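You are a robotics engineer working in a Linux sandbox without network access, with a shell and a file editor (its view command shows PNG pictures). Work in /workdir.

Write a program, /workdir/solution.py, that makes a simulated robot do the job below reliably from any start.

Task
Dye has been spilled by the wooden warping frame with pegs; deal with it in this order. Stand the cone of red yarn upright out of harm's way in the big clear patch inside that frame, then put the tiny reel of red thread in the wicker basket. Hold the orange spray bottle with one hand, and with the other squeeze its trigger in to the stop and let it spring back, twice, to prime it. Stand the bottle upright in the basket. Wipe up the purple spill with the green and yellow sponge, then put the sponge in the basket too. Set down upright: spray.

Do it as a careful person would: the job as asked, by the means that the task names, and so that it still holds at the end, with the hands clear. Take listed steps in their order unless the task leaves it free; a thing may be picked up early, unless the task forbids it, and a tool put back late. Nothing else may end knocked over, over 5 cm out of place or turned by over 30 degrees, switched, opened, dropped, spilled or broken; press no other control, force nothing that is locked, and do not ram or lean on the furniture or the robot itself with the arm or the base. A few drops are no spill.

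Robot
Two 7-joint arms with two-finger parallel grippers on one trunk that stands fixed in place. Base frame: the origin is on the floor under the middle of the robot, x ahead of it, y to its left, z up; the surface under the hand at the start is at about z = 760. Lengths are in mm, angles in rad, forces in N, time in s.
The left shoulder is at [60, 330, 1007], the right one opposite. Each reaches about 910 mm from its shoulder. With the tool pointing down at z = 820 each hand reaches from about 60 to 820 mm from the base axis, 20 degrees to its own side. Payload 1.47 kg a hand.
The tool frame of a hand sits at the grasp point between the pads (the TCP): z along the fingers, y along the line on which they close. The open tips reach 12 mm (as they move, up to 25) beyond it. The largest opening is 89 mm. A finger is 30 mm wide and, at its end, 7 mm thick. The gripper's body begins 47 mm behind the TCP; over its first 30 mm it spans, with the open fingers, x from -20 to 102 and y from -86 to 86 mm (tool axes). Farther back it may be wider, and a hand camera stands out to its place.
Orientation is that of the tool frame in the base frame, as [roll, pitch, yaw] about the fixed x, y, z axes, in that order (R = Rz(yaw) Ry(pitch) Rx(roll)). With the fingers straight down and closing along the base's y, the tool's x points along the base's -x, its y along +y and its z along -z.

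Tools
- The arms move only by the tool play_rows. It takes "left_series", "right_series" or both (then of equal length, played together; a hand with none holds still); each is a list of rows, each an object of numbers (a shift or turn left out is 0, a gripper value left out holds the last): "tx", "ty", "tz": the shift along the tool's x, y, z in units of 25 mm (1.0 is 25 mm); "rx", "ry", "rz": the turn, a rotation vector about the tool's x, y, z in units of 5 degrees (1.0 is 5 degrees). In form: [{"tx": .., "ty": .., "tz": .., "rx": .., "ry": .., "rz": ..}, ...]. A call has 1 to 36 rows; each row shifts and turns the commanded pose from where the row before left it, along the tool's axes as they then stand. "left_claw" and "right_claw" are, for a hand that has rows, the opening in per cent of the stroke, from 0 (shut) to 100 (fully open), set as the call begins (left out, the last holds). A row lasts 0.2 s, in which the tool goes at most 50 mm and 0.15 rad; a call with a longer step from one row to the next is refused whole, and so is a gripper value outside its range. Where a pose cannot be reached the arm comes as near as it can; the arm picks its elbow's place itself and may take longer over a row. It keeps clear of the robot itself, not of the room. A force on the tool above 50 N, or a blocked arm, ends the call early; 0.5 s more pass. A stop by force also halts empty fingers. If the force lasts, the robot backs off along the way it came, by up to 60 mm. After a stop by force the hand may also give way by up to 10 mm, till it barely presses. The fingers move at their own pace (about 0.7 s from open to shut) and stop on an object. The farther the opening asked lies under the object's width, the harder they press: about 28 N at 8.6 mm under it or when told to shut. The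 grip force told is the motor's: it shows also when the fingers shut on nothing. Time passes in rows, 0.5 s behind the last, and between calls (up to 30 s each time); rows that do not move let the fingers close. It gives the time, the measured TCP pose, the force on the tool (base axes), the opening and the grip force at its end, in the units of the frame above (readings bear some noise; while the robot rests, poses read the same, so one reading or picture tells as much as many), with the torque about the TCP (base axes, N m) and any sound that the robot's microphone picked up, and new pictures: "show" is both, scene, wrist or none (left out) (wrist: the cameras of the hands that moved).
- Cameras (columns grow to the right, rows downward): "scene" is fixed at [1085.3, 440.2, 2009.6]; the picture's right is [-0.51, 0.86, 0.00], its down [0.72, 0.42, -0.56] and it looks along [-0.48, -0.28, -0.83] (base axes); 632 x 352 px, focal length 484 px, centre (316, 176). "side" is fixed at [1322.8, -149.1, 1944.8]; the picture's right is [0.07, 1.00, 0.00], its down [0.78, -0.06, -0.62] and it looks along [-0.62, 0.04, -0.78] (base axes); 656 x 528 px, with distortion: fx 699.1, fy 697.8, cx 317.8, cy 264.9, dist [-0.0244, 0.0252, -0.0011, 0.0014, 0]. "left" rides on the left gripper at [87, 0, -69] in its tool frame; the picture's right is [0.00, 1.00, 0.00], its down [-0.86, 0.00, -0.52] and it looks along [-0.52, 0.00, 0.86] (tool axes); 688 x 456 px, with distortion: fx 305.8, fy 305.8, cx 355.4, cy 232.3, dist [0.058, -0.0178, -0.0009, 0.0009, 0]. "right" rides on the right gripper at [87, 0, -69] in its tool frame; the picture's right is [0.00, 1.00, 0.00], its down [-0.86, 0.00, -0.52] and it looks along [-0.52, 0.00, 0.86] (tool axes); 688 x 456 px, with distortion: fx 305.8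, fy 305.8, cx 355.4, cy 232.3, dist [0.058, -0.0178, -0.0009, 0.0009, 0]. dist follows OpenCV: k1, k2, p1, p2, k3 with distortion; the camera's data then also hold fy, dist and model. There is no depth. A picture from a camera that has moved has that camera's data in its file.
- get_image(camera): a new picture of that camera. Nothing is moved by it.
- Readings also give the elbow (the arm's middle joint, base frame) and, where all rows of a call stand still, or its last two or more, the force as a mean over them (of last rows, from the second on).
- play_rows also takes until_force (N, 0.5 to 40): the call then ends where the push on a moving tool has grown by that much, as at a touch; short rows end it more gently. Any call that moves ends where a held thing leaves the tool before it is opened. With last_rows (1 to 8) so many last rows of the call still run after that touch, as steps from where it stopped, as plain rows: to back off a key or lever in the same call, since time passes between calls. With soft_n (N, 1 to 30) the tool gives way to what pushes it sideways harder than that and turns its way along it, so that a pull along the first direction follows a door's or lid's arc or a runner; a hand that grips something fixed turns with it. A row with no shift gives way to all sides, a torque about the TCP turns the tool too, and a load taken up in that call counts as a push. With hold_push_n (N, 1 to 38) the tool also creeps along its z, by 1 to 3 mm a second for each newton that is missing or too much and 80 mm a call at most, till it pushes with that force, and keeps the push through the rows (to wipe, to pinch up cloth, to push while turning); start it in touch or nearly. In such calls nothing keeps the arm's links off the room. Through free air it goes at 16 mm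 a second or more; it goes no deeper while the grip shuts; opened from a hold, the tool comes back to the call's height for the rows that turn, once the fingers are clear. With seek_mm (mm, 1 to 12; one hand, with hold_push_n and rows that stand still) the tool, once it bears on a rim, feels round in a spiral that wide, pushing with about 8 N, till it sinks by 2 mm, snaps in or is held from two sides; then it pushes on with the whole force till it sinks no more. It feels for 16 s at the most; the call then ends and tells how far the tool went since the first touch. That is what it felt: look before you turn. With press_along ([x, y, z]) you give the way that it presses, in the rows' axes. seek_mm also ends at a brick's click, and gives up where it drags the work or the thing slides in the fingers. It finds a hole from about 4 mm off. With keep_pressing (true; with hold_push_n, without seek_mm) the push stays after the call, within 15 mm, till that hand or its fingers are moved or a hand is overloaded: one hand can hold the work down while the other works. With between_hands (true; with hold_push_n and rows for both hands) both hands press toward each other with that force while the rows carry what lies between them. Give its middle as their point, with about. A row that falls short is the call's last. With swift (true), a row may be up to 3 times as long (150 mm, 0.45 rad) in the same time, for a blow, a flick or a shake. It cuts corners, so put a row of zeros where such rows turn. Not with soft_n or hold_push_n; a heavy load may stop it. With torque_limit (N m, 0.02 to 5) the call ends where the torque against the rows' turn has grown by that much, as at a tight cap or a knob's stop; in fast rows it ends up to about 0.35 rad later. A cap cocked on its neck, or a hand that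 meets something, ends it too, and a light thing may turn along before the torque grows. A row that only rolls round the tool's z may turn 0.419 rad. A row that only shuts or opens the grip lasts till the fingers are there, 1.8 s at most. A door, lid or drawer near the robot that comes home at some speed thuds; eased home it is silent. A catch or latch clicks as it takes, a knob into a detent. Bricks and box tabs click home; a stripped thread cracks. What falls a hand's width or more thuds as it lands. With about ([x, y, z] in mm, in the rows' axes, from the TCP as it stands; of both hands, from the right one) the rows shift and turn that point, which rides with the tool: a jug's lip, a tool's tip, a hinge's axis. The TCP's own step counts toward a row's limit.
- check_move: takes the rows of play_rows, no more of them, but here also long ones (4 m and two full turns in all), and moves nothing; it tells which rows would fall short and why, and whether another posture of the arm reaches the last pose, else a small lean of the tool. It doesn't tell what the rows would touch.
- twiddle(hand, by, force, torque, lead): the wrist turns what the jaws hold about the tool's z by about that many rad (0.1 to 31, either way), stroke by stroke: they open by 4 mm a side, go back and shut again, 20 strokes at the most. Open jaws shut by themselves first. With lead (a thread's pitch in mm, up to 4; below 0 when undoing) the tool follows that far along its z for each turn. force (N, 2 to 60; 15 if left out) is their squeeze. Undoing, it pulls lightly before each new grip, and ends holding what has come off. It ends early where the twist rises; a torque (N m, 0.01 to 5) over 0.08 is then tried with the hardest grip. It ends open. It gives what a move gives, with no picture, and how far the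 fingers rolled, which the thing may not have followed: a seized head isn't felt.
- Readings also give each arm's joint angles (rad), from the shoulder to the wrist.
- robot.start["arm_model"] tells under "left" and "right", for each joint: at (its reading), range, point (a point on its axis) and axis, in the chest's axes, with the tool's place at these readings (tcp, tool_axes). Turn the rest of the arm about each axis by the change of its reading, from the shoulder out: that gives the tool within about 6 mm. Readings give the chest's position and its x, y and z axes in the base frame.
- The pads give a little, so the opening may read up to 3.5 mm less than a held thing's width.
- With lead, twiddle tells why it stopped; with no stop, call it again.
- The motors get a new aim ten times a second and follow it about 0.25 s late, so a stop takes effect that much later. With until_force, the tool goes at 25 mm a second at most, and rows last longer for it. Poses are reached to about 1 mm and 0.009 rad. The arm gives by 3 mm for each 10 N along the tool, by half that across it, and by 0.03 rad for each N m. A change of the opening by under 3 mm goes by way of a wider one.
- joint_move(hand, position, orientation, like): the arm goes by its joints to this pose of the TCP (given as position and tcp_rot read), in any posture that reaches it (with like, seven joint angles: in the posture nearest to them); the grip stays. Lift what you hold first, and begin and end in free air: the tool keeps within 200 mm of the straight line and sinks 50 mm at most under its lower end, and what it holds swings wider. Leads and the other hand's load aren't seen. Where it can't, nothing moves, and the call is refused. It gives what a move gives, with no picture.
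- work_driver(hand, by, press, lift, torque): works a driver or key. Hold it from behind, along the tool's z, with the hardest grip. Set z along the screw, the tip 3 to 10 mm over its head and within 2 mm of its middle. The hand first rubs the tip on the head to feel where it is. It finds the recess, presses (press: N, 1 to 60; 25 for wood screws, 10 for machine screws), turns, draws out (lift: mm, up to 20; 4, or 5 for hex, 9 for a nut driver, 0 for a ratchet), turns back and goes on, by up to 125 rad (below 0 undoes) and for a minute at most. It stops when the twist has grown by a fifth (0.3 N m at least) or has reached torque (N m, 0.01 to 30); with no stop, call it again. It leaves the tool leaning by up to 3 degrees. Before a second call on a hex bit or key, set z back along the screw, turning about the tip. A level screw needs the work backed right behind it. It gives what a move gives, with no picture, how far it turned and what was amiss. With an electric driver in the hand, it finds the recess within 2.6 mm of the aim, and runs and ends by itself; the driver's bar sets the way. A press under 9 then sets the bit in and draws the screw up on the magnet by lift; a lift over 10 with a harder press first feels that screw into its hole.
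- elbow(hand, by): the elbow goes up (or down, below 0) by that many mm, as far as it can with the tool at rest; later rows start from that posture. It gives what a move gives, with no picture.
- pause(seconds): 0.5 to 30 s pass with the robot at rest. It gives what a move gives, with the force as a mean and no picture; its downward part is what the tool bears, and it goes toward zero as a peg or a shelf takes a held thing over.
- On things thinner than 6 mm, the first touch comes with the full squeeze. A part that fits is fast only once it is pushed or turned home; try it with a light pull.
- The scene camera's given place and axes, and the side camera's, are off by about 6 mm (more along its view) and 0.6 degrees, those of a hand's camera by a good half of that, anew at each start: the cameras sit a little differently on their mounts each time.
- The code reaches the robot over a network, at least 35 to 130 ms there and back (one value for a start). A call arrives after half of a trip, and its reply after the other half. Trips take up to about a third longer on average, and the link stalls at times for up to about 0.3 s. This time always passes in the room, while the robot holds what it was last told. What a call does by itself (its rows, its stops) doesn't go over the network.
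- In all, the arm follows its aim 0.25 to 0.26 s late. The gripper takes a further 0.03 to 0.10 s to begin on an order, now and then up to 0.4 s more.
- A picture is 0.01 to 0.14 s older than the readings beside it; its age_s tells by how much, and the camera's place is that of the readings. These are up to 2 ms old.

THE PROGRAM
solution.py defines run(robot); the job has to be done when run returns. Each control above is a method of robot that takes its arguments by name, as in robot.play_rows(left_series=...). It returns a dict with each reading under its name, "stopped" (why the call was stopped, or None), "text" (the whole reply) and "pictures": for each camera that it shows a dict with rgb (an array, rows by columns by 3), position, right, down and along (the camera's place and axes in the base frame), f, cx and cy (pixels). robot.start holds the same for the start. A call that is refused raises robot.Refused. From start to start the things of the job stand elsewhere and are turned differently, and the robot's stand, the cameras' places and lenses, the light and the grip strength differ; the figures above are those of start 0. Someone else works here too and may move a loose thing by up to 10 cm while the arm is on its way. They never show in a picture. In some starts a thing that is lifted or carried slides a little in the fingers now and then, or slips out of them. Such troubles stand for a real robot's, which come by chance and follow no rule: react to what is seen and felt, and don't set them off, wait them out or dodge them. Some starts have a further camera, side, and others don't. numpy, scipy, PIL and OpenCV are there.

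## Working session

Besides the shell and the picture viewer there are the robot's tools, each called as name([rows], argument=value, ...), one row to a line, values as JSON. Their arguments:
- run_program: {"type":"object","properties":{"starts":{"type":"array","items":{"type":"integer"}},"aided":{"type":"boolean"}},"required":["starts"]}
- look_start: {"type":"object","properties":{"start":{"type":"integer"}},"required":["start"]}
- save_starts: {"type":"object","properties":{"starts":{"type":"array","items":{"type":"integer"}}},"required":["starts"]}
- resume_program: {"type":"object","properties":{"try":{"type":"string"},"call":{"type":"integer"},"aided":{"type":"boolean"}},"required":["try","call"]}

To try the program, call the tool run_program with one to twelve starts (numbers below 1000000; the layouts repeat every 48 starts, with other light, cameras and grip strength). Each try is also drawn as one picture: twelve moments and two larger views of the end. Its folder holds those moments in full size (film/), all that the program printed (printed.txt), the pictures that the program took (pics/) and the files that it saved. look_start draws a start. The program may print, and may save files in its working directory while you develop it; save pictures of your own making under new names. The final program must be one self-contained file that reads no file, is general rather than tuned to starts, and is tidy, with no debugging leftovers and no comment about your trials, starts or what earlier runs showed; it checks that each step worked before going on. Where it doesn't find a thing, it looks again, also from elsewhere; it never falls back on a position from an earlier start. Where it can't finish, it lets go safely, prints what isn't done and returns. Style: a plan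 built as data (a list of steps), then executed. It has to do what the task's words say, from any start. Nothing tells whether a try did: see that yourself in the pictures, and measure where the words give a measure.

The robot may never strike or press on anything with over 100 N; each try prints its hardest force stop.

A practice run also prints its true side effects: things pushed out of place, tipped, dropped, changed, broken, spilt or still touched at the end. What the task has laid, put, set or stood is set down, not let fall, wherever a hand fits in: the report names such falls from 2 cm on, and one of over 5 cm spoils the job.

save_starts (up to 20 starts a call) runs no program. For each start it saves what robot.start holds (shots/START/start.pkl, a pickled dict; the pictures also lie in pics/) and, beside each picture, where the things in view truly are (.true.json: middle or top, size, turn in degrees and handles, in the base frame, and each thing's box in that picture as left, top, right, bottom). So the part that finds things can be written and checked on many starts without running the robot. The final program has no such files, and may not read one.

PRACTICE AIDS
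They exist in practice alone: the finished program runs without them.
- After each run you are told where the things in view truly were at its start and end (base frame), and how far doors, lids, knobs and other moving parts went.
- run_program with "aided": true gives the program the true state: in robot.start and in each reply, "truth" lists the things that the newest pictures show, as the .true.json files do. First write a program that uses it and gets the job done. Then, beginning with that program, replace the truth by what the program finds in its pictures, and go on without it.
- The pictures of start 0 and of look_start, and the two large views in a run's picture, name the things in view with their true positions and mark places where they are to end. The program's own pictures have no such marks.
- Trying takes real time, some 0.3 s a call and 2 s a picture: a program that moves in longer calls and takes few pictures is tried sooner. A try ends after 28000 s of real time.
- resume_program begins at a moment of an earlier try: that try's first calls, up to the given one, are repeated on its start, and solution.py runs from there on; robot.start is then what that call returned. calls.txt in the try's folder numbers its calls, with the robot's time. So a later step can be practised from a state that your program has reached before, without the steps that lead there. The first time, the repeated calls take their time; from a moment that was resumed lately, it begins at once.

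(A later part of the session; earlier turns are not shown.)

```bash
cd /workdir; ls; wc -l src/*; cat src/a_head.py src/b_shapes.py
```

```text
dev
pics
runs
shots
solution.py
src
start0
   77 src/a_head.py
  164 src/b_shapes.py
  202 src/c_vision.py
   69 src/d_body.py
  102 src/e_find.py
  210 src/f_arm.py
  201 src/g_room.py
  277 src/h_carry.py
  250 src/i_steps.py
   63 src/j_plan.py
 1615 total
"""Deal with a dye spill beside a warping frame, with two arms.

The job is the list PLAN at the end of this file. Things are found by fitting their shapes to the
colours in the scene and hand pictures. Grips and paths are chosen by their clearance to those
shapes. Every step is repeated until the pictures and readings show that it has worked.

Lengths are in mm and angles in degrees. A pose is a 4 x 4 matrix in the base frame.
"""
from contextlib import suppress
from copy import copy
from dataclasses import dataclass
from functools import lru_cache, partial, reduce
from itertools import islice, product, takewhile

import cv2
import numpy as np
from scipy.spatial import ConvexHull
from scipy.spatial.transform import Rotation

TABLE = 760.0
CELL = 2.0  # the spacing of grids
X, Y, Z = np.eye(3)
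SIDES = {"left": 1, "right": -1}


# ---------------------------------------------------------------------------------------- geometry

def pose(position=(0, 0, 0), axes=np.eye(3)):
    matrix = np.eye(4)
    matrix[:3, :3], matrix[:3, 3] = axes, position
    return matrix


def turn(axis, degrees):
    """The rotation matrix about a unit axis."""
    return cv2.Rodrigues(np.radians(degrees) * np.asarray(axis, float))[0]


def shifted(at, by):
    return pose(at[:3, 3] + by, at[:3, :3])


def placed(at, points):
    return points @ at[:3, :3].T + at[:3, 3]


def inverse(at):
    return pose(-at[:3, :3].T @ at[:3, 3], at[:3, :3].T)


def unit(vector):
    return np.asarray(vector, float) / max(np.linalg.norm(vector), 1e-9)


def distance(a, b):
    return float(np.linalg.norm(a[:3, 3] - b[:3, 3]))


def angle(a, b):
    """The angle between the orientations of two poses."""
    return float(np.degrees(np.arccos(np.clip((np.sum(a[:3, :3] * b[:3, :3]) - 1) / 2, -1, 1))))


def slant(direction):
    """The angle between a unit direction and straight up."""
    return float(np.degrees(np.arccos(np.clip(direction[2], -1, 1))))


def wrapped(degrees):
    return (degrees + 180) % 360 - 180


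def tool_pose(position, heading, tilt):
    """A hand with its camera toward `heading` and its fingers tilted toward there as well."""
    return pose(position, turn(Z, heading) @ turn(Y, -tilt) @ np.diag([1.0, -1.0, -1.0]))


# ------------------------------------------------------------------------------------------ shapes

def ring(z, radius, depth=None, at=(0, 0), count=16):
    around = np.linspace(0, 2 * np.pi, count, endpoint=False)
    return np.c_[at[0] + radius * np.cos(around), at[1] + (depth or radius) * np.sin(around),
                 np.full(count, z)]


def box(xs, ys, zs):
    return np.array(list(product(xs, ys, zs)), float)


def slab(outline, half_width):
    """An outline of (x, z) points, widened along y."""
    return np.array([(x, y, z) for x, z in outline for y in (-half_width, half_width)], float)


def rounded(z, half_x, half_y, radius):
    """The twelve points round a rectangle with rounded corners."""
    around = np.radians([90 * corner + step for corner in range(4) for step in (0, 45, 90)])
    signs = np.repeat([(1, 1), (-1, 1), (-1, -1), (1, -1)], 3, axis=0)
    flat = signs * (half_x - radius, half_y - radius) + radius * np.c_[np.cos(around), np.sin(around)]
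    return np.c_[flat, np.full(12, z)]


class Part:
    """A convex piece of one colour."""

    def __init__(self, colour, *points):
        self.colour = colour
        self.corners = np.vstack(points)
        self.middle = (self.corners.min(0) + self.corners.max(0)) / 2
        self.half = (self.corners.max(0) - self.corners.min(0)) / 2
        self.hull = ConvexHull(self.corners)
        bounds = [np.c_[side * np.eye(3), -side * self.middle - self.half] for side in (1, -1)]
        self.planes = np.unique(np.vstack([self.hull.equations, *bounds]).round(3), axis=0)

    def may_hide(self, points, eye):
        """Whether no face has both the eye and all the points before it."""
        before = self.planes[:, :3] @ np.vstack([eye, points]).T + self.planes[:, 3:]
        return not ((before[:, 0] > 0) & (before[:, 1:].min(1) > -6)).any()

    def surface(self, spacing):
        """Points spread over the faces, about `spacing` apart, the corners among them."""
        points = [self.corners]
        for a, b, c in self.corners[self.hull.simplices]:
            steps = int(2 * max(map(np.linalg.norm, (a - b, b - c, c - a))) / spacing) + 1
            u, v = np.nonzero(np.add.outer(np.arange(steps + 1), np.arange(steps + 1)) <= steps)
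            points.append(a + np.outer(u, b - a) / steps + np.outer(v, c - a) / steps)
        points = np.vstack(points)
        return points[np.unique(np.round(points / spacing), axis=0, return_index=True)[1]]


@dataclass(frozen=True)
class Grip:
    """Where the pads can take a thing, in its own frame."""
    point: tuple
    across: tuple           # the line on which the fingers close
    back: float             # how far the TCP stays short of the point
    width: float            # the opening that is read while the thing is held
    opening: float          # the opening to come with
    loose: float            # the opening to go with
    squeeze: float = 0.0    # the opening to ask for
    sideways: bool = False  # the fingers must come and go square to the thing's axis
    cost: float = 0.0


class Shape:
    """A kind of thing. Its frame has its origin under its middle, with z up when it stands."""

    def __init__(self, name, parts, key, rests=(np.eye(3),), alike=(0,), period=360, grips=(), halo=()):
        self.name, self.parts, self.grips = name, parts, grips
        self.halo = halo      # where it should have a darker surround
        self.key = key        # the colour to search for
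        self.rests = rests    # the ways in which it can lie on a floor
        self.period = period  # the turn on the floor after which it looks the same
        self.alike = np.array([pose(axes=turn(Z, degrees)) for degrees in alike])  # the same, about its axis
        self.obstacles = tuple(part for part in parts if part.corners[:, 2].max() > BASKET_FLOOR)
        self.corners = np.vstack([part.corners for part in parts])
        self.middle = (self.corners.min(0) + self.corners.max(0)) / 2
        self.radius = np.linalg.norm(self.corners - self.middle, axis=1).max()

    def resting(self, xy, heading, rest=np.eye(3), floor=TABLE):
        """Its pose when it rests on a floor with its middle over `xy`."""
        axes = turn(Z, heading) @ rest
        return pose([*(xy[:2] - (axes @ self.middle)[:2]), floor - (self.corners @ axes[2]).min()], axes)

    def spins(self, axes):
        """Whether it is round and stands on its end."""
        return len(self.alike) == len(ROUND) and abs(axes[2, 2]) > 0.99

    def leans(self, at):
        """Whether it lies in none of the ways in which it can on a floor."""
        if len(self.alike) == len(ROUND):
            return min(abs(slant(at[:3, 2]) - slant(rest[:, 2])) for rest in self.rests) > 1
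        return max(at[2, :3] @ rest[2] for rest in self.rests) < np.cos(np.radians(1))

    def centre(self, at):
        return placed(at, self.middle)

    def heights(self, at):
        return placed(at, self.corners)[:, 2]


def basket_parts():
    rings = [rounded(0, 77, 77, 20), rounded(8, 72, 72, 15), rounded(89, 80, 80, 17), rounded(85, 93, 93, 28)]
    spans = [(3 * corner + a, 3 * corner + b) for corner in range(4) for a, b in ((0, 2), (2, 3))]
    walls = [Part("wicker", *[r[np.arange(a, b + 1) % 12] for r in rings]) for a, b in spans]
    return walls + [Part("wicker", rings[0], rounded(BASKET_FLOOR, 77, 77, 20))]


def frame_parts():
    """Seen from the middle of the rail that bears the hank, with x into the frame."""
    parts = [Part("wood", box((x - 20, x + 20), (-295, 295), (0, 26))) for x in (0, FRAME_DEPTH)]
    parts.append(Part("hank", box((-23, 23), (-270, 270), (30, 76))))
    pegs = [(0, y, 76, 143) for y in (-122, 0, 122)]
    for y in (-248, 248):
        parts.append(Part("wood", box((-45, FRAME_DEPTH + 40), (y - 20, y + 20), (26, 50))))
        pegs += [(0, y, 76, 162)] + [(x, y, 50, 162) for x in (83, 170, 257, 344)]
    return parts + [Part("wood", ring(low, 8, at=(x, y), count=6), ring(high, 8, at=(x, y), count=6))
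                    for x, y, low, high in pegs]


ROUND = range(0, 360, 15)
BASKET_FLOOR = 8.0
FRAME_DEPTH = 450.0
FRAME_INSIDE = ((23, FRAME_DEPTH - 20), (-228, 228))

CONE = Shape("cone of red yarn",
             [Part("red", ring(0, 41), ring(169, 29.5)), Part("core", ring(169, 16), ring(174, 16))],
             key="red", rests=(np.eye(3), turn(Y, 93.9)), alike=ROUND,
             grips=[Grip((0, 0, 145), (0, 1, 0), 5, 65, 89, 89)])
REEL = Shape("reel of red thread",
             [Part("flange", ring(0, 14), ring(4, 14)), Part("crimson", ring(4, 12.5), ring(39, 12.5)),
              Part("flange", ring(39, 14), ring(43, 14))],
             halo=[Part("halo", ring(z - 6, 19), ring(z + 6, 19)) for z in (2, 41)],
             key="crimson", rests=(np.eye(3), turn(Y, 90)), alike=ROUND, period=180,
             grips=[Grip((0, 0, 21.5), (0, 1, 0), back, 26, 60, 40, cost=cost) for back, cost in ((26, 0), (15, 9))])
BOTTLE = Shape("spray bottle",
               [Part("label", ring(0, 38, 23), ring(8, 40, 25), ring(66, 40, 26)),
                Part("orange", ring(66, 40, 26), ring(84, 39, 25), ring(105, 29.5, 20.5), ring(136, 13.5)),
                Part("orange", ring(136, 13.5), ring(161, 13.3)),
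                Part("amber", ring(161, 16), ring(181, 16)),
                Part("amber", ring(181, 10), ring(194, 10)),
                Part("white", slab([(-34, 200), (-30, 218), (-22, 222), (45, 225), (45, 202), (10, 194),
                                    (-18, 193)], 12)),
                Part("white", slab([(-40, 184), (-34, 200), (-18, 193), (-34, 181)], 11)),
                Part("amber", box((45, 59), (-8, 8), (206, 222))),
                Part("amber", slab([(33, 200), (42, 200), (47, 174), (39, 174)], 7)),
                Part("amber", slab([(39, 174), (47, 174), (44, 155), (39, 155)], 7))],
               key="orange", rests=(np.eye(3), turn(X, 95), turn(X, -95)),
               grips=[Grip((0, 0, 208), (0, side, 0), 7, 24, 70, 55) for side in (1, -1)]
               + [Grip((0, 0, 150), (side, 0, 0), 17, 31, 45, 45, sideways=True, cost=30) for side in (1, -1)])
SPONGE = Shape("sponge",
               [Part("yellow", rounded(0, 45, 30, 6), rounded(22, 45, 30, 6)),
                Part("green", rounded(22, 45, 30, 6), rounded(32, 45, 30, 6))],
               key="green", rests=(np.eye(3), turn(X, 180), turn(X, 90), turn(X, -90)), alike=(0, 180),
               period=180,
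               grips=[Grip((x, 0, 16), (0, 1, 0), back, 39, 84, 74, squeeze=36, cost=abs(x) / 5 + back / 3 - 5)
                      for x in (-15, 0, 15) for back in (16, 25)])
BASKET = Shape("wicker basket", basket_parts(), key="wicker", period=90)
FRAME = Shape("warping frame", frame_parts(), key="wood")
```

```bash
cd /workdir; cat src/c_vision.py src/d_body.py
```

```text
# ------------------------------------------------------------------------------------------ vision

# Each colour after white balance, as (hues in degrees, saturations, least brightness), in shade and in light.
COLOURS = {
    "red": [((6.5, 17), (0.5, 1.1), 0.09)],
    "crimson": [((-16, 6.5), (0.42, 1.1), 0.09)],
    "orange": [((18, 31), (0.66, 1.1), 0.09), ((18, 36), (0.74, 1.1), 0.6)],
    "amber": [((24, 49), (0.55, 1.1), 0.09), ((33, 62), (0.24, 1.1), 0.88)],
    "wicker": [((27.5, 44), (0.25, 0.78), 0.09)],
    "wood": [((27, 46), (0.4, 1.1), 0.09)],
    "yellow": [((42, 65), (0.33, 1.1), 0.09)],
    "green": [((112, 158), (0.26, 0.8), 0.09)],
    "purple": [((-88, -28), (0.2, 1.1), 0.09)],
}
PALE = ("white", "hank", "flange", "halo")
MIXED = {"label": "orange", "core": "red"}  # partly of that colour, partly white or black


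def within(values, span, soft):
    return np.clip(np.minimum(values - span[0], span[1] - values) / soft + 0.5, 0, 1)


class View:
    """A picture, straightened and white-balanced, with the camera that took it."""

    def __init__(self, picture, near):
        self.near = near
        self.origin = np.array(picture["position"], float)
        self.axes = np.array([picture["right"], picture["down"], picture["along"]], float)
        self.focal = np.array([picture["f"], picture.get("fy", picture["f"])], float)
        self.centre = np.array([picture["cx"], picture["cy"]], float)
        rgb = picture["rgb"].astype(np.float32)
        self.size = np.array(rgb.shape[1::-1])
        self.open = np.ones(rgb.shape[:2], np.float32)
        if picture.get("dist") is not None:
            lens = np.array([[self.focal[0], 0, self.centre[0]], [0, self.focal[1], self.centre[1]], Z])
            rgb, self.open = (cv2.undistort(a, lens, np.array(picture["dist"], float)) for a in (rgb, self.open))
        rgb = cv2.GaussianBlur(rgb, (0, 0), 0.9 if near else 0.6) + 2
        logs = np.log(rgb[::4, ::4].reshape(-1, 3))
        tints = logs - logs.mean(1, keepdims=True)
        grey = (np.abs(tints).max(1) < 0.2) & (logs.mean(1) > np.log(35)) & (logs.max(1) < np.log(250))
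        if grey.sum() > 200:
            rgb /= np.exp(np.median(tints[grey], axis=0))
        hue, self.saturation, self.value = cv2.split(cv2.cvtColor(rgb / 255, cv2.COLOR_RGB2HSV))
        self.hue = (hue + 90) % 360 - 90
        self.matches, self.evidences = {}, {}

    def project(self, points):
        """Pixels and depths of points."""
        seen = (points - self.origin) @ self.axes.T
        return self.centre + self.focal * seen[..., :2] / np.maximum(seen[..., 2:], 1.0), seen[..., 2]

    def on_level(self, pixels, height):
        """Where the rays through pixels meet a level plane."""
        flat = (np.atleast_2d(pixels) - self.centre) / self.focal
        rays = np.c_[flat, np.ones(len(flat))] @ self.axes
        return self.origin + rays * ((height - self.origin[2]) / np.minimum(rays[:, 2:], -0.02))

    def sample(self, image, points):
        """An image's values at a grid of points in the room; nought where they are out of sight."""
        pixels, depth = self.project(points)
        pixels[depth < 20] = -10
        return cv2.remap(image, pixels.astype(np.float32), None, cv2.INTER_LINEAR)

    def outlines(self, parts, at):
        """The parts that lie in front of the camera with their outlines, the farthest first."""
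        eye = placed(inverse(at), self.origin)
        found = []
        for part in sorted(parts, key=lambda p: -np.sum(np.maximum(np.abs(eye - p.middle) - p.half, 0) ** 2)):
            pixels, depth = self.project(placed(at, part.corners))
            if depth.min() > 8:
                found.append((part, cv2.convexHull(pixels.astype(np.float32))[:, 0]))
        return found

    def without(self, bodies, margin):
        """This view with nothing to tell where some (parts, pose) pairs lie, or within `margin` pixels."""
        mask = np.zeros(self.open.shape, np.uint8)
        for parts, at in bodies:
            for _, outline in self.outlines(parts, at):
                cv2.fillConvexPoly(mask, outline.round().astype(np.int32), 1)
        view = copy(self)
        view.open = self.open * (1 - cv2.dilate(mask, np.ones((2 * margin + 1,) * 2, np.uint8)))
        return view

    def match(self, colour):
        """How well each pixel has a colour, from 0 to 1."""
        if colour not in self.matches:
            if colour in PALE:
                match = within(self.saturation, (-1, 0.2), 0.08) * within(self.value, (0.56, 9), 0.2)
            else:
                match = np.max([within(self.hue, hues, 3) * within(self.saturation, saturations, 0.12)
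                                * within(self.value, (least, 9), 0.05)
                                for hues, saturations, least in COLOURS[MIXED.get(colour, colour)]], axis=0)
            self.matches[colour] = match
        return self.matches[colour]

    def evidence(self, colour):
        """How much each pixel speaks for or against a part of this colour lying there."""
        if colour not in self.evidences:
            match = self.match(colour)
            other_thing = np.maximum(within(self.saturation, (0.3, 9), 0.1), self.match("white"))
            against = (1 - match) * (1 - 0.6 * other_thing)
            if colour in MIXED:
                against *= (1 - self.match("white")) * (colour != "core")
            self.evidences[colour] = (0.5 if colour in PALE else 1.0) * (-match if colour == "halo" else match - against)
        return self.evidences[colour]

    def patches(self, shape, at):
        """For each colour of a thing: the window that it covers, and its mask in that window."""
        outlines = self.outlines(shape.halo, at) + self.outlines(shape.parts, at)
        if not outlines:
            return []
        pixels = np.vstack([outline for _, outline in outlines])
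        low = np.clip(pixels.min(0), 0, self.size).astype(int)
        high = np.clip(pixels.max(0) + 2, 0, self.size).astype(int)
        if (high - low < 2).any():
            return []
        colours = sorted({part.colour for part, _ in outlines})
        labels = np.zeros((high - low)[::-1], np.uint8)
        for part, outline in outlines:
            cv2.fillConvexPoly(labels, ((outline - low) * 16).astype(np.int32),
                               colours.index(part.colour) + 1, shift=4)
        window = np.s_[low[1]:high[1], low[0]:high[0]]
        return [(colour, window, labels == index + 1) for index, colour in enumerate(colours)]

    def score(self, shape, at):
        return sum(float(self.evidence(colour)[window][mask] @ self.open[window][mask])
                   for colour, window, mask in self.patches(shape, at))

    def agreement(self, shape, at):
        """The share of a thing's pixels that look right (white counts for less), and the share in sight."""
        coloured, white = np.array([0.0, 3.0]), np.zeros(2)  # matching and all pixels
        for colour, window, mask in self.patches(shape, at):
            counts = np.array([self.match(colour)[window][mask] @ self.open[window][mask],
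                               self.open[window][mask].sum()])
            if colour == "halo":
                coloured[0] -= counts[0]
            elif colour == "white":
                white += counts / 4
            elif colour in (*COLOURS, "flange"):
                coloured += counts
        right = np.divide(*coloured)
        right = float(np.clip(np.divide(*coloured + white), right, right + 0.3))
        pixels, depth = self.project(placed(at, shape.corners))
        inside = (depth > 8) & (pixels >= 0).all(1) & (pixels < self.size - 1).all(1)
        columns, rows = pixels[inside].astype(int).T
        return right, float(self.open[rows, columns].sum()) / len(pixels)

    def blobs(self, colour, least):
        """The middles of the largest patches of a colour."""
        mask = (self.match(colour) * self.open > 0.5).astype(np.uint8)
        _, _, stats, middles = cv2.connectedComponentsWithStats(mask)
        order = np.argsort(-stats[1:, cv2.CC_STAT_AREA])[:8] + 1
        return [middles[index] for index in order if stats[index, cv2.CC_STAT_AREA] >= least]


def climb(score, count, step, finest):
    """Maximise a function of `count` offsets by a pattern search; give the offsets and the score."""
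    best = np.zeros(count)
    top = score(best)
    while step >= finest:
        start = best
        for direction in np.eye(count):
            for trial in (best + step * direction, best - step * direction):
                value = score(trial)
                if value > top:
                    best, top = trial, value
                    break
        if best is start:
            step /= 2
            continue
        while (value := score(2 * best - start)) > top:
            start, best, top = best, 2 * best - start, value
    return best, top


def fit(shape, at, views, shifts=(X, Y), turns=(Z,), pivot=None, step=8.0, finest=0.5):
    """Move a thing along and about the given axes to where it fits the views best."""
    pivot = shape.centre(at) if pivot is None else pivot
    shifts, turns = np.reshape(shifts, (-1, 3)), np.reshape(turns, (-1, 3))

    def moved(offsets):
        axes = cv2.Rodrigues(offsets[len(shifts):] @ turns / min(shape.radius, 200))[0]
        return pose(pivot - axes @ pivot + offsets[:len(shifts)] @ shifts, axes) @ at

    offsets, top = climb(lambda o: sum(view.score(shape, moved(o)) for view in views),
                         len(shifts) + len(turns), step, finest)
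    return moved(offsets), top


def view_range(shape, at, views):
    """How far a thing at this pose is from the nearest camera that has it in sight."""
    return min((np.linalg.norm(view.origin - at[:3, 3]) for view in views if view.agreement(shape, at)[1] > 0.3),
               default=np.inf)


def quality(shape, at, views):
    """How well a thing at this pose agrees with the view that shows it best, from 0 to 1."""
    return max((right * min(1.0, shown / 0.5) for right, shown in (v.agreement(shape, at) for v in views)),
               default=0.0)


# --------------------------------------------------------------------------------- the robot's body

WRIST_BEHIND, WRIST_ASIDE, ARM_LENGTH = 247.0, 76.0, 649.0
CAMERA = np.array([87.0, 0.0, -69.0])
FAR = 30.0  # a gap that is wide enough for anything


def finger_reach(opening):
    """How far the fingertips stand out beyond the TCP."""
    return float(np.interp(opening, (24, 55, 89), (24.5, 21, 12)))


@lru_cache
def hand_parts(opening):
    """The gripper and its camera, in the tool frame."""
    pad, tip = opening / 2, finger_reach(opening)
    knuckle = (np.interp(opening, (24, 55, 89), (62, 74, 87)), -np.interp(opening, (24, 55, 89), (43, 53, 68)))
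    finger = [(pad, tip), (pad + 7, tip), (pad + 11, tip - 30), (pad + 12, tip - 40), (pad, tip - 40)]
    link = [(pad, tip - 40), (pad + 14, tip - 39), (pad + 33, tip - 56), knuckle, (50, -95), (15, -75)]
    parts = [Part("hand", [(x, side * y, z) for x in (-15, 15) for y, z in outline])
             for side in (1, -1) for outline in (finger, link)]
    return (
        *parts,
        Part("hand", box((-25, 25), (-30, 30), (-47,)), box((-37, 37), (-52, 52), (-85, -155))),
        Part("hand", box((-60, -30), (-20, 20), (-84, -121))),
        Part("hand", slab([(97, -67), (110, -87), (85, -103), (36, -128), (36, -112), (72, -79)], 16)),
        Part("hand", ring(-155, 50, count=8), ring(-190, 50, count=8)))


@lru_cache
def hand_points(opening):
    return np.vstack([part.surface(7 if index < 4 else 11) for index, part in enumerate(hand_parts(opening))])


@lru_cache
def thing_points(shape):
    return np.vstack([part.surface(8) for part in shape.parts])


FOREARM = Part("arm", box((-45, 220), (-65, 65), (-187, -230)))
FOREARM_POINTS = FOREARM.surface(20)


@lru_cache(maxsize=16)
def distances(parts):
    """How far the cells of a grid lie from some parts, up to FAR; and where the grid begins."""
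    corners = np.vstack([part.corners for part in parts])
    first = corners.min(0) - FAR - 2 * CELL
    field = np.full(((corners.max(0) + FAR - first) / CELL).astype(int) + 3, FAR, np.float32)
    for part in parts:
        low, high = (((part.middle + side * (part.half + FAR) - first) / CELL).astype(int) for side in (-1, 1))
        x, y, z = np.ix_(*[np.float32(start + CELL * np.arange(a, b)) for start, a, b in zip(first, low, high)])
        outside = reduce(np.maximum, (a * x + b * y + d + c * z for a, b, c, d in np.float32(part.planes)))
        window = tuple(map(slice, low, high))
        field[window] = np.minimum(field[window], outside)
    return field, first


def clearance(points, bodies):
    """The least distance, up to FAR, from points to (parts, pose) pairs; negative inside them."""
    least = FAR
    for parts, at in bodies:
        field, first = distances(parts)
        cells = at[:3, :3].T @ points.T - (at[:3, 3] @ at[:3, :3] + first - CELL / 2)[:, None]
        cells = np.ravel_multi_index((cells / CELL).astype(int), field.shape, mode="clip")
        least = min(least, float(field.take(cells).min()))
    return least
```

```bash
cd /workdir; cat src/e_find.py src/f_arm.py
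```

```text
# ---------------------------------------------------------------------------------- finding things

BENCH = ((120, 900), (-720, 470))
HAND_ROOM = 60.0  # what stands in the frame is taller than its rails, so it is given a wider berth


def on_bench(point):
    return all(low < value < high for value, (low, high) in zip(point, BENCH))


def level_grid(xs, ys, height):
    """A grid of points, one to a CELL."""
    x, y = np.meshgrid(np.arange(*xs, CELL), np.arange(*ys, CELL), indexing="ij")
    return np.dstack([x, y, np.full_like(x, height)])


def disc(radius):
    return cv2.getStructuringElement(cv2.MORPH_ELLIPSE, (2 * round(radius / CELL) + 1,) * 2)


def settle(shape, at, views, **steps):
    """Fit a thing that slides and turns on its floor."""
    return fit(shape, at, views, turns=() if shape.spins(at) else (Z,), **steps)


def loosen(shape, at, views, **steps):
    """Fit a thing that may lie anyhow."""
    return fit(shape, at, views, shifts=np.eye(3), turns=at[:3, :2 if len(shape.alike) > 2 else 3].T, **steps)


def most_likely(shape, guesses, views, count):
    """The rough fits from the best few guesses."""
    guesses = sorted(guesses, key=lambda at: -sum(view.score(shape, at) for view in views))
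    return [settle(shape, at, views, step=16, finest=4) for at in guesses[:count]]


def best(fits):
    return max(fits, key=lambda entry: entry[1], default=(None, 0.0))


def search(shape, views, floor_at):
    """The resting pose that fits best wherever a patch of the thing's colour lies, with its score."""
    spots = []
    for view in views:
        for pixel, rest in product(view.blobs(shape.key, shape.radius / 3), shape.rests[:2]):
            spot = view.on_level(pixel, min(shape.centre(shape.resting(Z, 0, rest))[2], TABLE + 85))[0]
            if on_bench(spot) and all(np.linalg.norm(spot - other) > shape.radius / 4 for other in spots):
                spots.append(spot)
    fits = []
    for rest in shape.rests:
        headings = [0] if shape.spins(rest) else range(0, shape.period, 30)
        guesses = [shape.resting(spot, heading, rest, floor_at(spot)) for spot in spots for heading in headings]
        fits += most_likely(shape, guesses, views, 4)
    fits = [at for at, _ in sorted(fits, key=lambda entry: -entry[1])[:3]]
    if shape is BOTTLE:
        fits += [shifted(turned, (0, 0, shape.heights(at).min() - shape.heights(turned).min()))
                 for at in fits[:1] for turned in [at @ pose(axes=turn(Z, 180))]]
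    return best(settle(shape, at, views, step=4) for at in fits)


def search_leaning(shape, near, views):
    """The pose that fits best for a thing that leans on something, about where a resting pose is."""
    guesses = []
    for heading, tilt, spin, rise in product(range(0, 360, 45), (25, 55, 80), range(0, shape.period, 60), (0, 40)):
        if spin == 0 or len(shape.alike) <= 2:
            at = shape.resting(shape.centre(near), heading, turn(Y, tilt) @ turn(Z, spin), TABLE + rise)
            ray = min(views, key=lambda view: np.linalg.norm(view.origin - at[:3, 3])).origin - shape.centre(near)
            guesses.append(shifted(at, ray * (1, 1, 0) * (shape.centre(at) - shape.centre(near))[2] / ray[2]))
    guesses = sorted(guesses, key=lambda at: -sum(view.score(shape, at) for view in views))
    rough = best(loosen(shape, at, views, step=16, finest=4) for at in [near, *guesses[:6]])[0]
    return loosen(shape, rough, views, step=4)


def search_frame(views):
    guesses = [pose((x, y, TABLE)) for x in range(450, 800, 30) for y in range(-250, 200, 40)]
    return settle(FRAME, best(most_likely(FRAME, guesses, views, 3))[0], views, step=4, finest=1)[0]


def clear_patch(frame, views):
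    """The middle of the widest stretch of bare table inside the frame, and the room round it."""
    grid = placed(frame, level_grid(*FRAME_INSIDE, 0))
    covered = seen = bare = np.zeros(grid.shape[:2], bool)
    for view in views:
        between = view.without([(FRAME.parts, frame)], 5).open
        covered = covered | (view.sample(view.open, grid) > 0.5)
        seen = seen | (view.sample(between, grid) > 0.5)
        bare = bare | (view.sample(between * (view.value < 0.45) * (view.saturation < 0.3), grid) > 0.5)
    taken = cv2.morphologyEx((seen & ~bare | ~covered).astype(np.uint8), cv2.MORPH_OPEN, disc(24))
    to_things = cv2.distanceTransform(1 - taken, cv2.DIST_L2, 5)
    to_rails = cv2.distanceTransform(np.pad(np.ones_like(taken), 1), cv2.DIST_L2, 5)[1:-1, 1:-1]
    room = np.minimum(to_rails * CELL, to_things * CELL - HAND_ROOM)
    stretches = cv2.connectedComponents((room > 0.9 * room.max()).astype(np.uint8))[1]
    return grid[stretches == stretches.flat[room.argmax()]].mean(0), float(room.max())


def dye_in(views, xs, ys):
    """The points of the table within these spans that are stained."""
    grid = level_grid(xs, ys, TABLE)
    stained = np.max([view.sample(view.match("purple") * view.open, grid) for view in views], axis=0) > 0.5
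    return grid[cv2.morphologyEx(stained.astype(np.uint8), cv2.MORPH_OPEN, disc(2)) > 0]


# ---------------------------------------------------------------------------------------- the arms

HIGH = TABLE + 270  # at this height an empty hand passes over everything


class Trouble(Exception):
    """Something did not go as planned."""


@dataclass(frozen=True, eq=False)
class Hold:
    """A way to hold a thing."""
    shape: Shape
    grip: Grip
    tool: np.ndarray  # the tool's pose in the thing's frame

    def way_out(self, at):
        """The direction in which the open hand leaves the thing at this pose."""
        return at[:3, :3] @ unit(self.tool[:3, 2] * (-1, -1, 0)) if self.grip.sideways else Z

    def clears_floor(self, at):
        tips = placed(at @ self.tool, hand_points(round(self.grip.width)))
        return tips[:, 2].min() > self.shape.heights(at).min() + 3


@lru_cache
def holds_of(shape):
    """Each grip of a thing, at each lean about its closing line that leaves the fingers room."""
    holds = []
    for grip, lean in product(shape.grips, range(0, 360, 10)):
        y, z = np.array(grip.across, float), turn(grip.across, lean) @ -Z
        hold = Hold(shape, grip, pose(grip.point - grip.back * z, np.c_[np.cross(y, z), y, z]))
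        way = hold.way_out(np.eye(4)) if grip.sideways else -z
        if min(clearance(placed(shifted(hold.tool, way * back), hand_points(grip.opening)),
                         [(shape.obstacles, np.eye(4))]) for back in (0, 15, 30)) > 1.5:
            holds.append(hold)
    return holds


class Arm:
    """One arm: where it is, what it holds and how it is moved."""

    def __init__(self, room, side):
        robot = room.robot
        self.room, self.robot, self.side, self.sign = room, robot, side, SIDES[side]
        self.shoulder = np.add(robot.start["chest position"], robot.start["arm_model"][side]["point"][0])
        self.hold = None
        self.snags = 0        # how often its load has met something on the way down
        self.clicked = False  # whether a click was heard in its latest move
        self.note(robot.start)
        self.aim = self.at

    def note(self, reading):
        axes = Rotation.from_euler("xyz", reading[f"{self.side}_tcp_rot"]).as_matrix()
        self.at = pose(reading[f"{self.side}_position"], axes)
        self.width = reading[f"{self.side}_gripper_width"]
        self.squeeze = reading[f"{self.side}_grasp_force"]
        self.elbow = np.array(reading[f"{self.side}_elbow"])

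    def load_at(self):
        return self.at @ inverse(self.hold.tool)

    def load_fits(self, views):
        """Fits of the load in which it has swung in the fingers, slid, or done both."""
        x, y, z = self.at[:3, :3].T
        return [fit(self.hold.shape, self.load_at(), views, shifts, turns, pivot=self.at[:3, 3], step=4)
                for shifts, turns in (((), (y,)), ((x, z), ()), ((x, z), (y,)))]

    def note_load(self, at):
        self.hold = Hold(self.hold.shape, self.hold.grip, inverse(at) @ self.at)

    def hand(self):
        return hand_parts(round(self.width)), self.at

    def forearm(self):
        cube = box(*[(-60, 60)] * 3)
        return [Part("arm", cube + self.elbow, cube + placed(self.at, -WRIST_BEHIND * Z))], np.eye(4)

    def points(self, tool, opening):
        """Points on the hand and the near end of the forearm, for a pose of the tool."""
        toward = tool[:3, :3].T @ (self.shoulder + 250 * Z - tool[:3, 3])
        wrist = pose(axes=turn(Z, np.degrees(np.arctan2(toward[1], toward[0]))))
        return np.vstack([placed(tool, hand_points(opening)), placed(tool @ wrist, FOREARM_POINTS)])

    def bearing(self, tools):
        """The heading from the wrist to the shoulder."""
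        toward = self.shoulder - tools[..., :3, 3] + WRIST_BEHIND * tools[..., :3, 2]
        return np.degrees(np.arctan2(toward[..., 1], toward[..., 0]))

    def twist(self, tools):
        """How far the last joint has turned the camera from facing the shoulder; it cannot pass -30."""
        heading = np.arctan2(tools[..., 1, 0] + tools[..., 0, 1], tools[..., 0, 0] - tools[..., 1, 1])
        return (self.sign * (np.degrees(heading) - self.bearing(tools)) + 30) % 360 - 30

    def stretch(self, tools):
        """The distance from the shoulder to the wrist."""
        toward = self.shoulder - tools[..., :3, 3] + WRIST_BEHIND * tools[..., :3, 2]
        along = np.sum(toward * tools[..., :3, 2], axis=-1)
        return np.hypot(along, np.sqrt(np.maximum(np.sum(toward ** 2, axis=-1) - along ** 2, 0)) - WRIST_ASIDE)

    def effort(self, tools):
        """What it costs to bring the tool to these poses; infinite where the arm cannot."""
        stretch, twist = self.stretch(tools), self.twist(tools)
        cost = (np.interp(stretch, (200, 300, ARM_LENGTH - 80, ARM_LENGTH - 15), (20, 0, 0, 20))
                + np.interp(twist, (0, 90, 180, 260, 305), (25, 2, 0, 2, 25)))
        own_side = self.sign * tools[..., 1, 3] > -270
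        return np.where((stretch < ARM_LENGTH - 15) & (twist > 0) & (twist < 305) & own_side, cost, np.inf)

    def strain(self, tools):
        """The same for a hand that comes down from above, and had better point down."""
        raised = tools.copy()
        raised[..., 2, 3] = np.maximum(tools[..., 2, 3] + 170, HIGH)
        tilt = np.degrees(np.arccos(np.clip(-tools[..., 2, 2], -1, 1)))
        cost = (tilt / 11) ** 2 + 80 * np.abs(tools[..., 2, 1]) - 20 * np.minimum(tools[..., 2, 0], 0)
        return np.where(tilt < 72, cost + np.maximum(self.effort(tools), self.effort(raised)), np.inf)

    def path(self, start, waypoints, stride, swing):
        """Poses along straight lines, turning the way round that the last joint can."""
        poses = [start]
        for end in waypoints:
            start, change = poses[-1], end[:3, :3] @ poses[-1][:3, :3].T
            yaw = np.degrees(np.arctan2(change[1, 0] - change[0, 1], change[0, 0] + change[1, 1]))
            needed = self.sign * (self.twist(end) - self.twist(start)) + wrapped(self.bearing(end)
                                                                               - self.bearing(start))
            if angle(start, end) > 10:
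                yaw = needed + wrapped(yaw - needed)
            tip = Rotation.from_matrix(turn(Z, -yaw) @ change).as_rotvec()
            count = int(max(distance(start, end) / stride, np.hypot(yaw, np.degrees(np.linalg.norm(tip))) / swing)) + 1
            poses += [pose(start[:3, 3] + share * (end - start)[:3, 3],
                           turn(Z, share * yaw) @ cv2.Rodrigues(share * tip)[0] @ start[:3, :3])
                      for share in np.arange(1, count + 1) / count]
        return poses

    @staticmethod
    def rows(poses):
        steps = [inverse(a) @ b for a, b in zip(poses, poses[1:])]
        values = [[*step[:3, 3] / 25, *Rotation.from_matrix(step[:3, :3]).as_rotvec(degrees=True) / 5]
                  for step in steps]
        return [dict(zip(("tx", "ty", "tz", "rx", "ry", "rz"), map(float, row))) for row in values]

    def reaches(self, waypoints):
        rows = self.rows(self.path(self.aim, waypoints, 200, 45))[:36]
        try:
            return "every row is in reach" in self.robot.check_move(**{f"{self.side}_series": rows})["text"]
        except self.robot.Refused:
            return False

    def play(self, rows, **options):
        """Play rows; tell why they were stopped, if they were."""
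        reply = self.robot.play_rows(**{f"{self.side}_series": rows}, **options)
        for arm in self.room.arms:
            arm.note(reply)
        self.clicked = "click" in reply["text"]
        if reply["stopped"] or "hold_push_n" in options:
            self.aim = self.at
        return reply["stopped"]

    def raise_elbow(self):
        if self.elbow[2] < self.shoulder[2] + 260:
            self.note(self.robot.elbow(hand=self.side, by=float(self.shoulder[2] + 285 - self.elbow[2])))
            self.aim = self.at

    def grips(self, grip):
        return self.squeeze > 2.5 and abs(self.width - grip.width) < 12

    def check_grip(self):
        """Fail if the grip on the load has gone slack; shut the fingers again to see whether it is still there."""
        if not self.hold or self.grips(self.hold.grip):
            return
        shape, grip = self.hold.shape, self.hold.grip
        self.fingers(grip.squeeze)
        if self.grips(grip):
            raise Trouble(f"the {shape.name} slid in the fingers")
        self.room.lose(shape, self.load_at())
        self.hold = None
        raise Trouble(f"the {shape.name} slipped out of the fingers")

    def move(self, *waypoints, stride=None, **options):
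        """Go through the waypoints. Tell whether a touch that was asked for ended the move."""
        stride = stride or (25 if self.hold else 40)
        poses = self.path(self.aim, waypoints, stride, 5.5 if self.hold else 8)
        for first in range(0, len(poses) - 1, 36):
            leg = poses[first:first + 37]
            self.aim = leg[-1]
            stopped = self.play(self.rows(leg), **options)
            self.check_grip()
            if stopped and "as was asked" in stopped:
                return True
            if stopped:
                raise Trouble(f"the {self.side} arm {stopped}")
        missed = distance(self.at, waypoints[-1]), angle(self.at, waypoints[-1])
        if missed[0] > 2.5 or missed[1] > 1:
            self.aim = self.at
        if missed[0] > 15 or missed[1] > 5:
            raise Trouble(f"the {self.side} arm fell short")
        return False

    def feel(self, target, force=6.0, stride=5):
        """Go slowly to a pose where nothing should be in the way."""
        if self.move(target, stride=stride, until_force=force):
            raise Trouble(f"the {self.side} hand touched something")

    def fingers(self, opening):
        self.play([{"tx": 0.0}] * 2, **{f"{self.side}_claw": min(100.0, opening / 0.89)})

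    def let_go(self, opening):
        self.hold = None
        self.fingers(opening)
```

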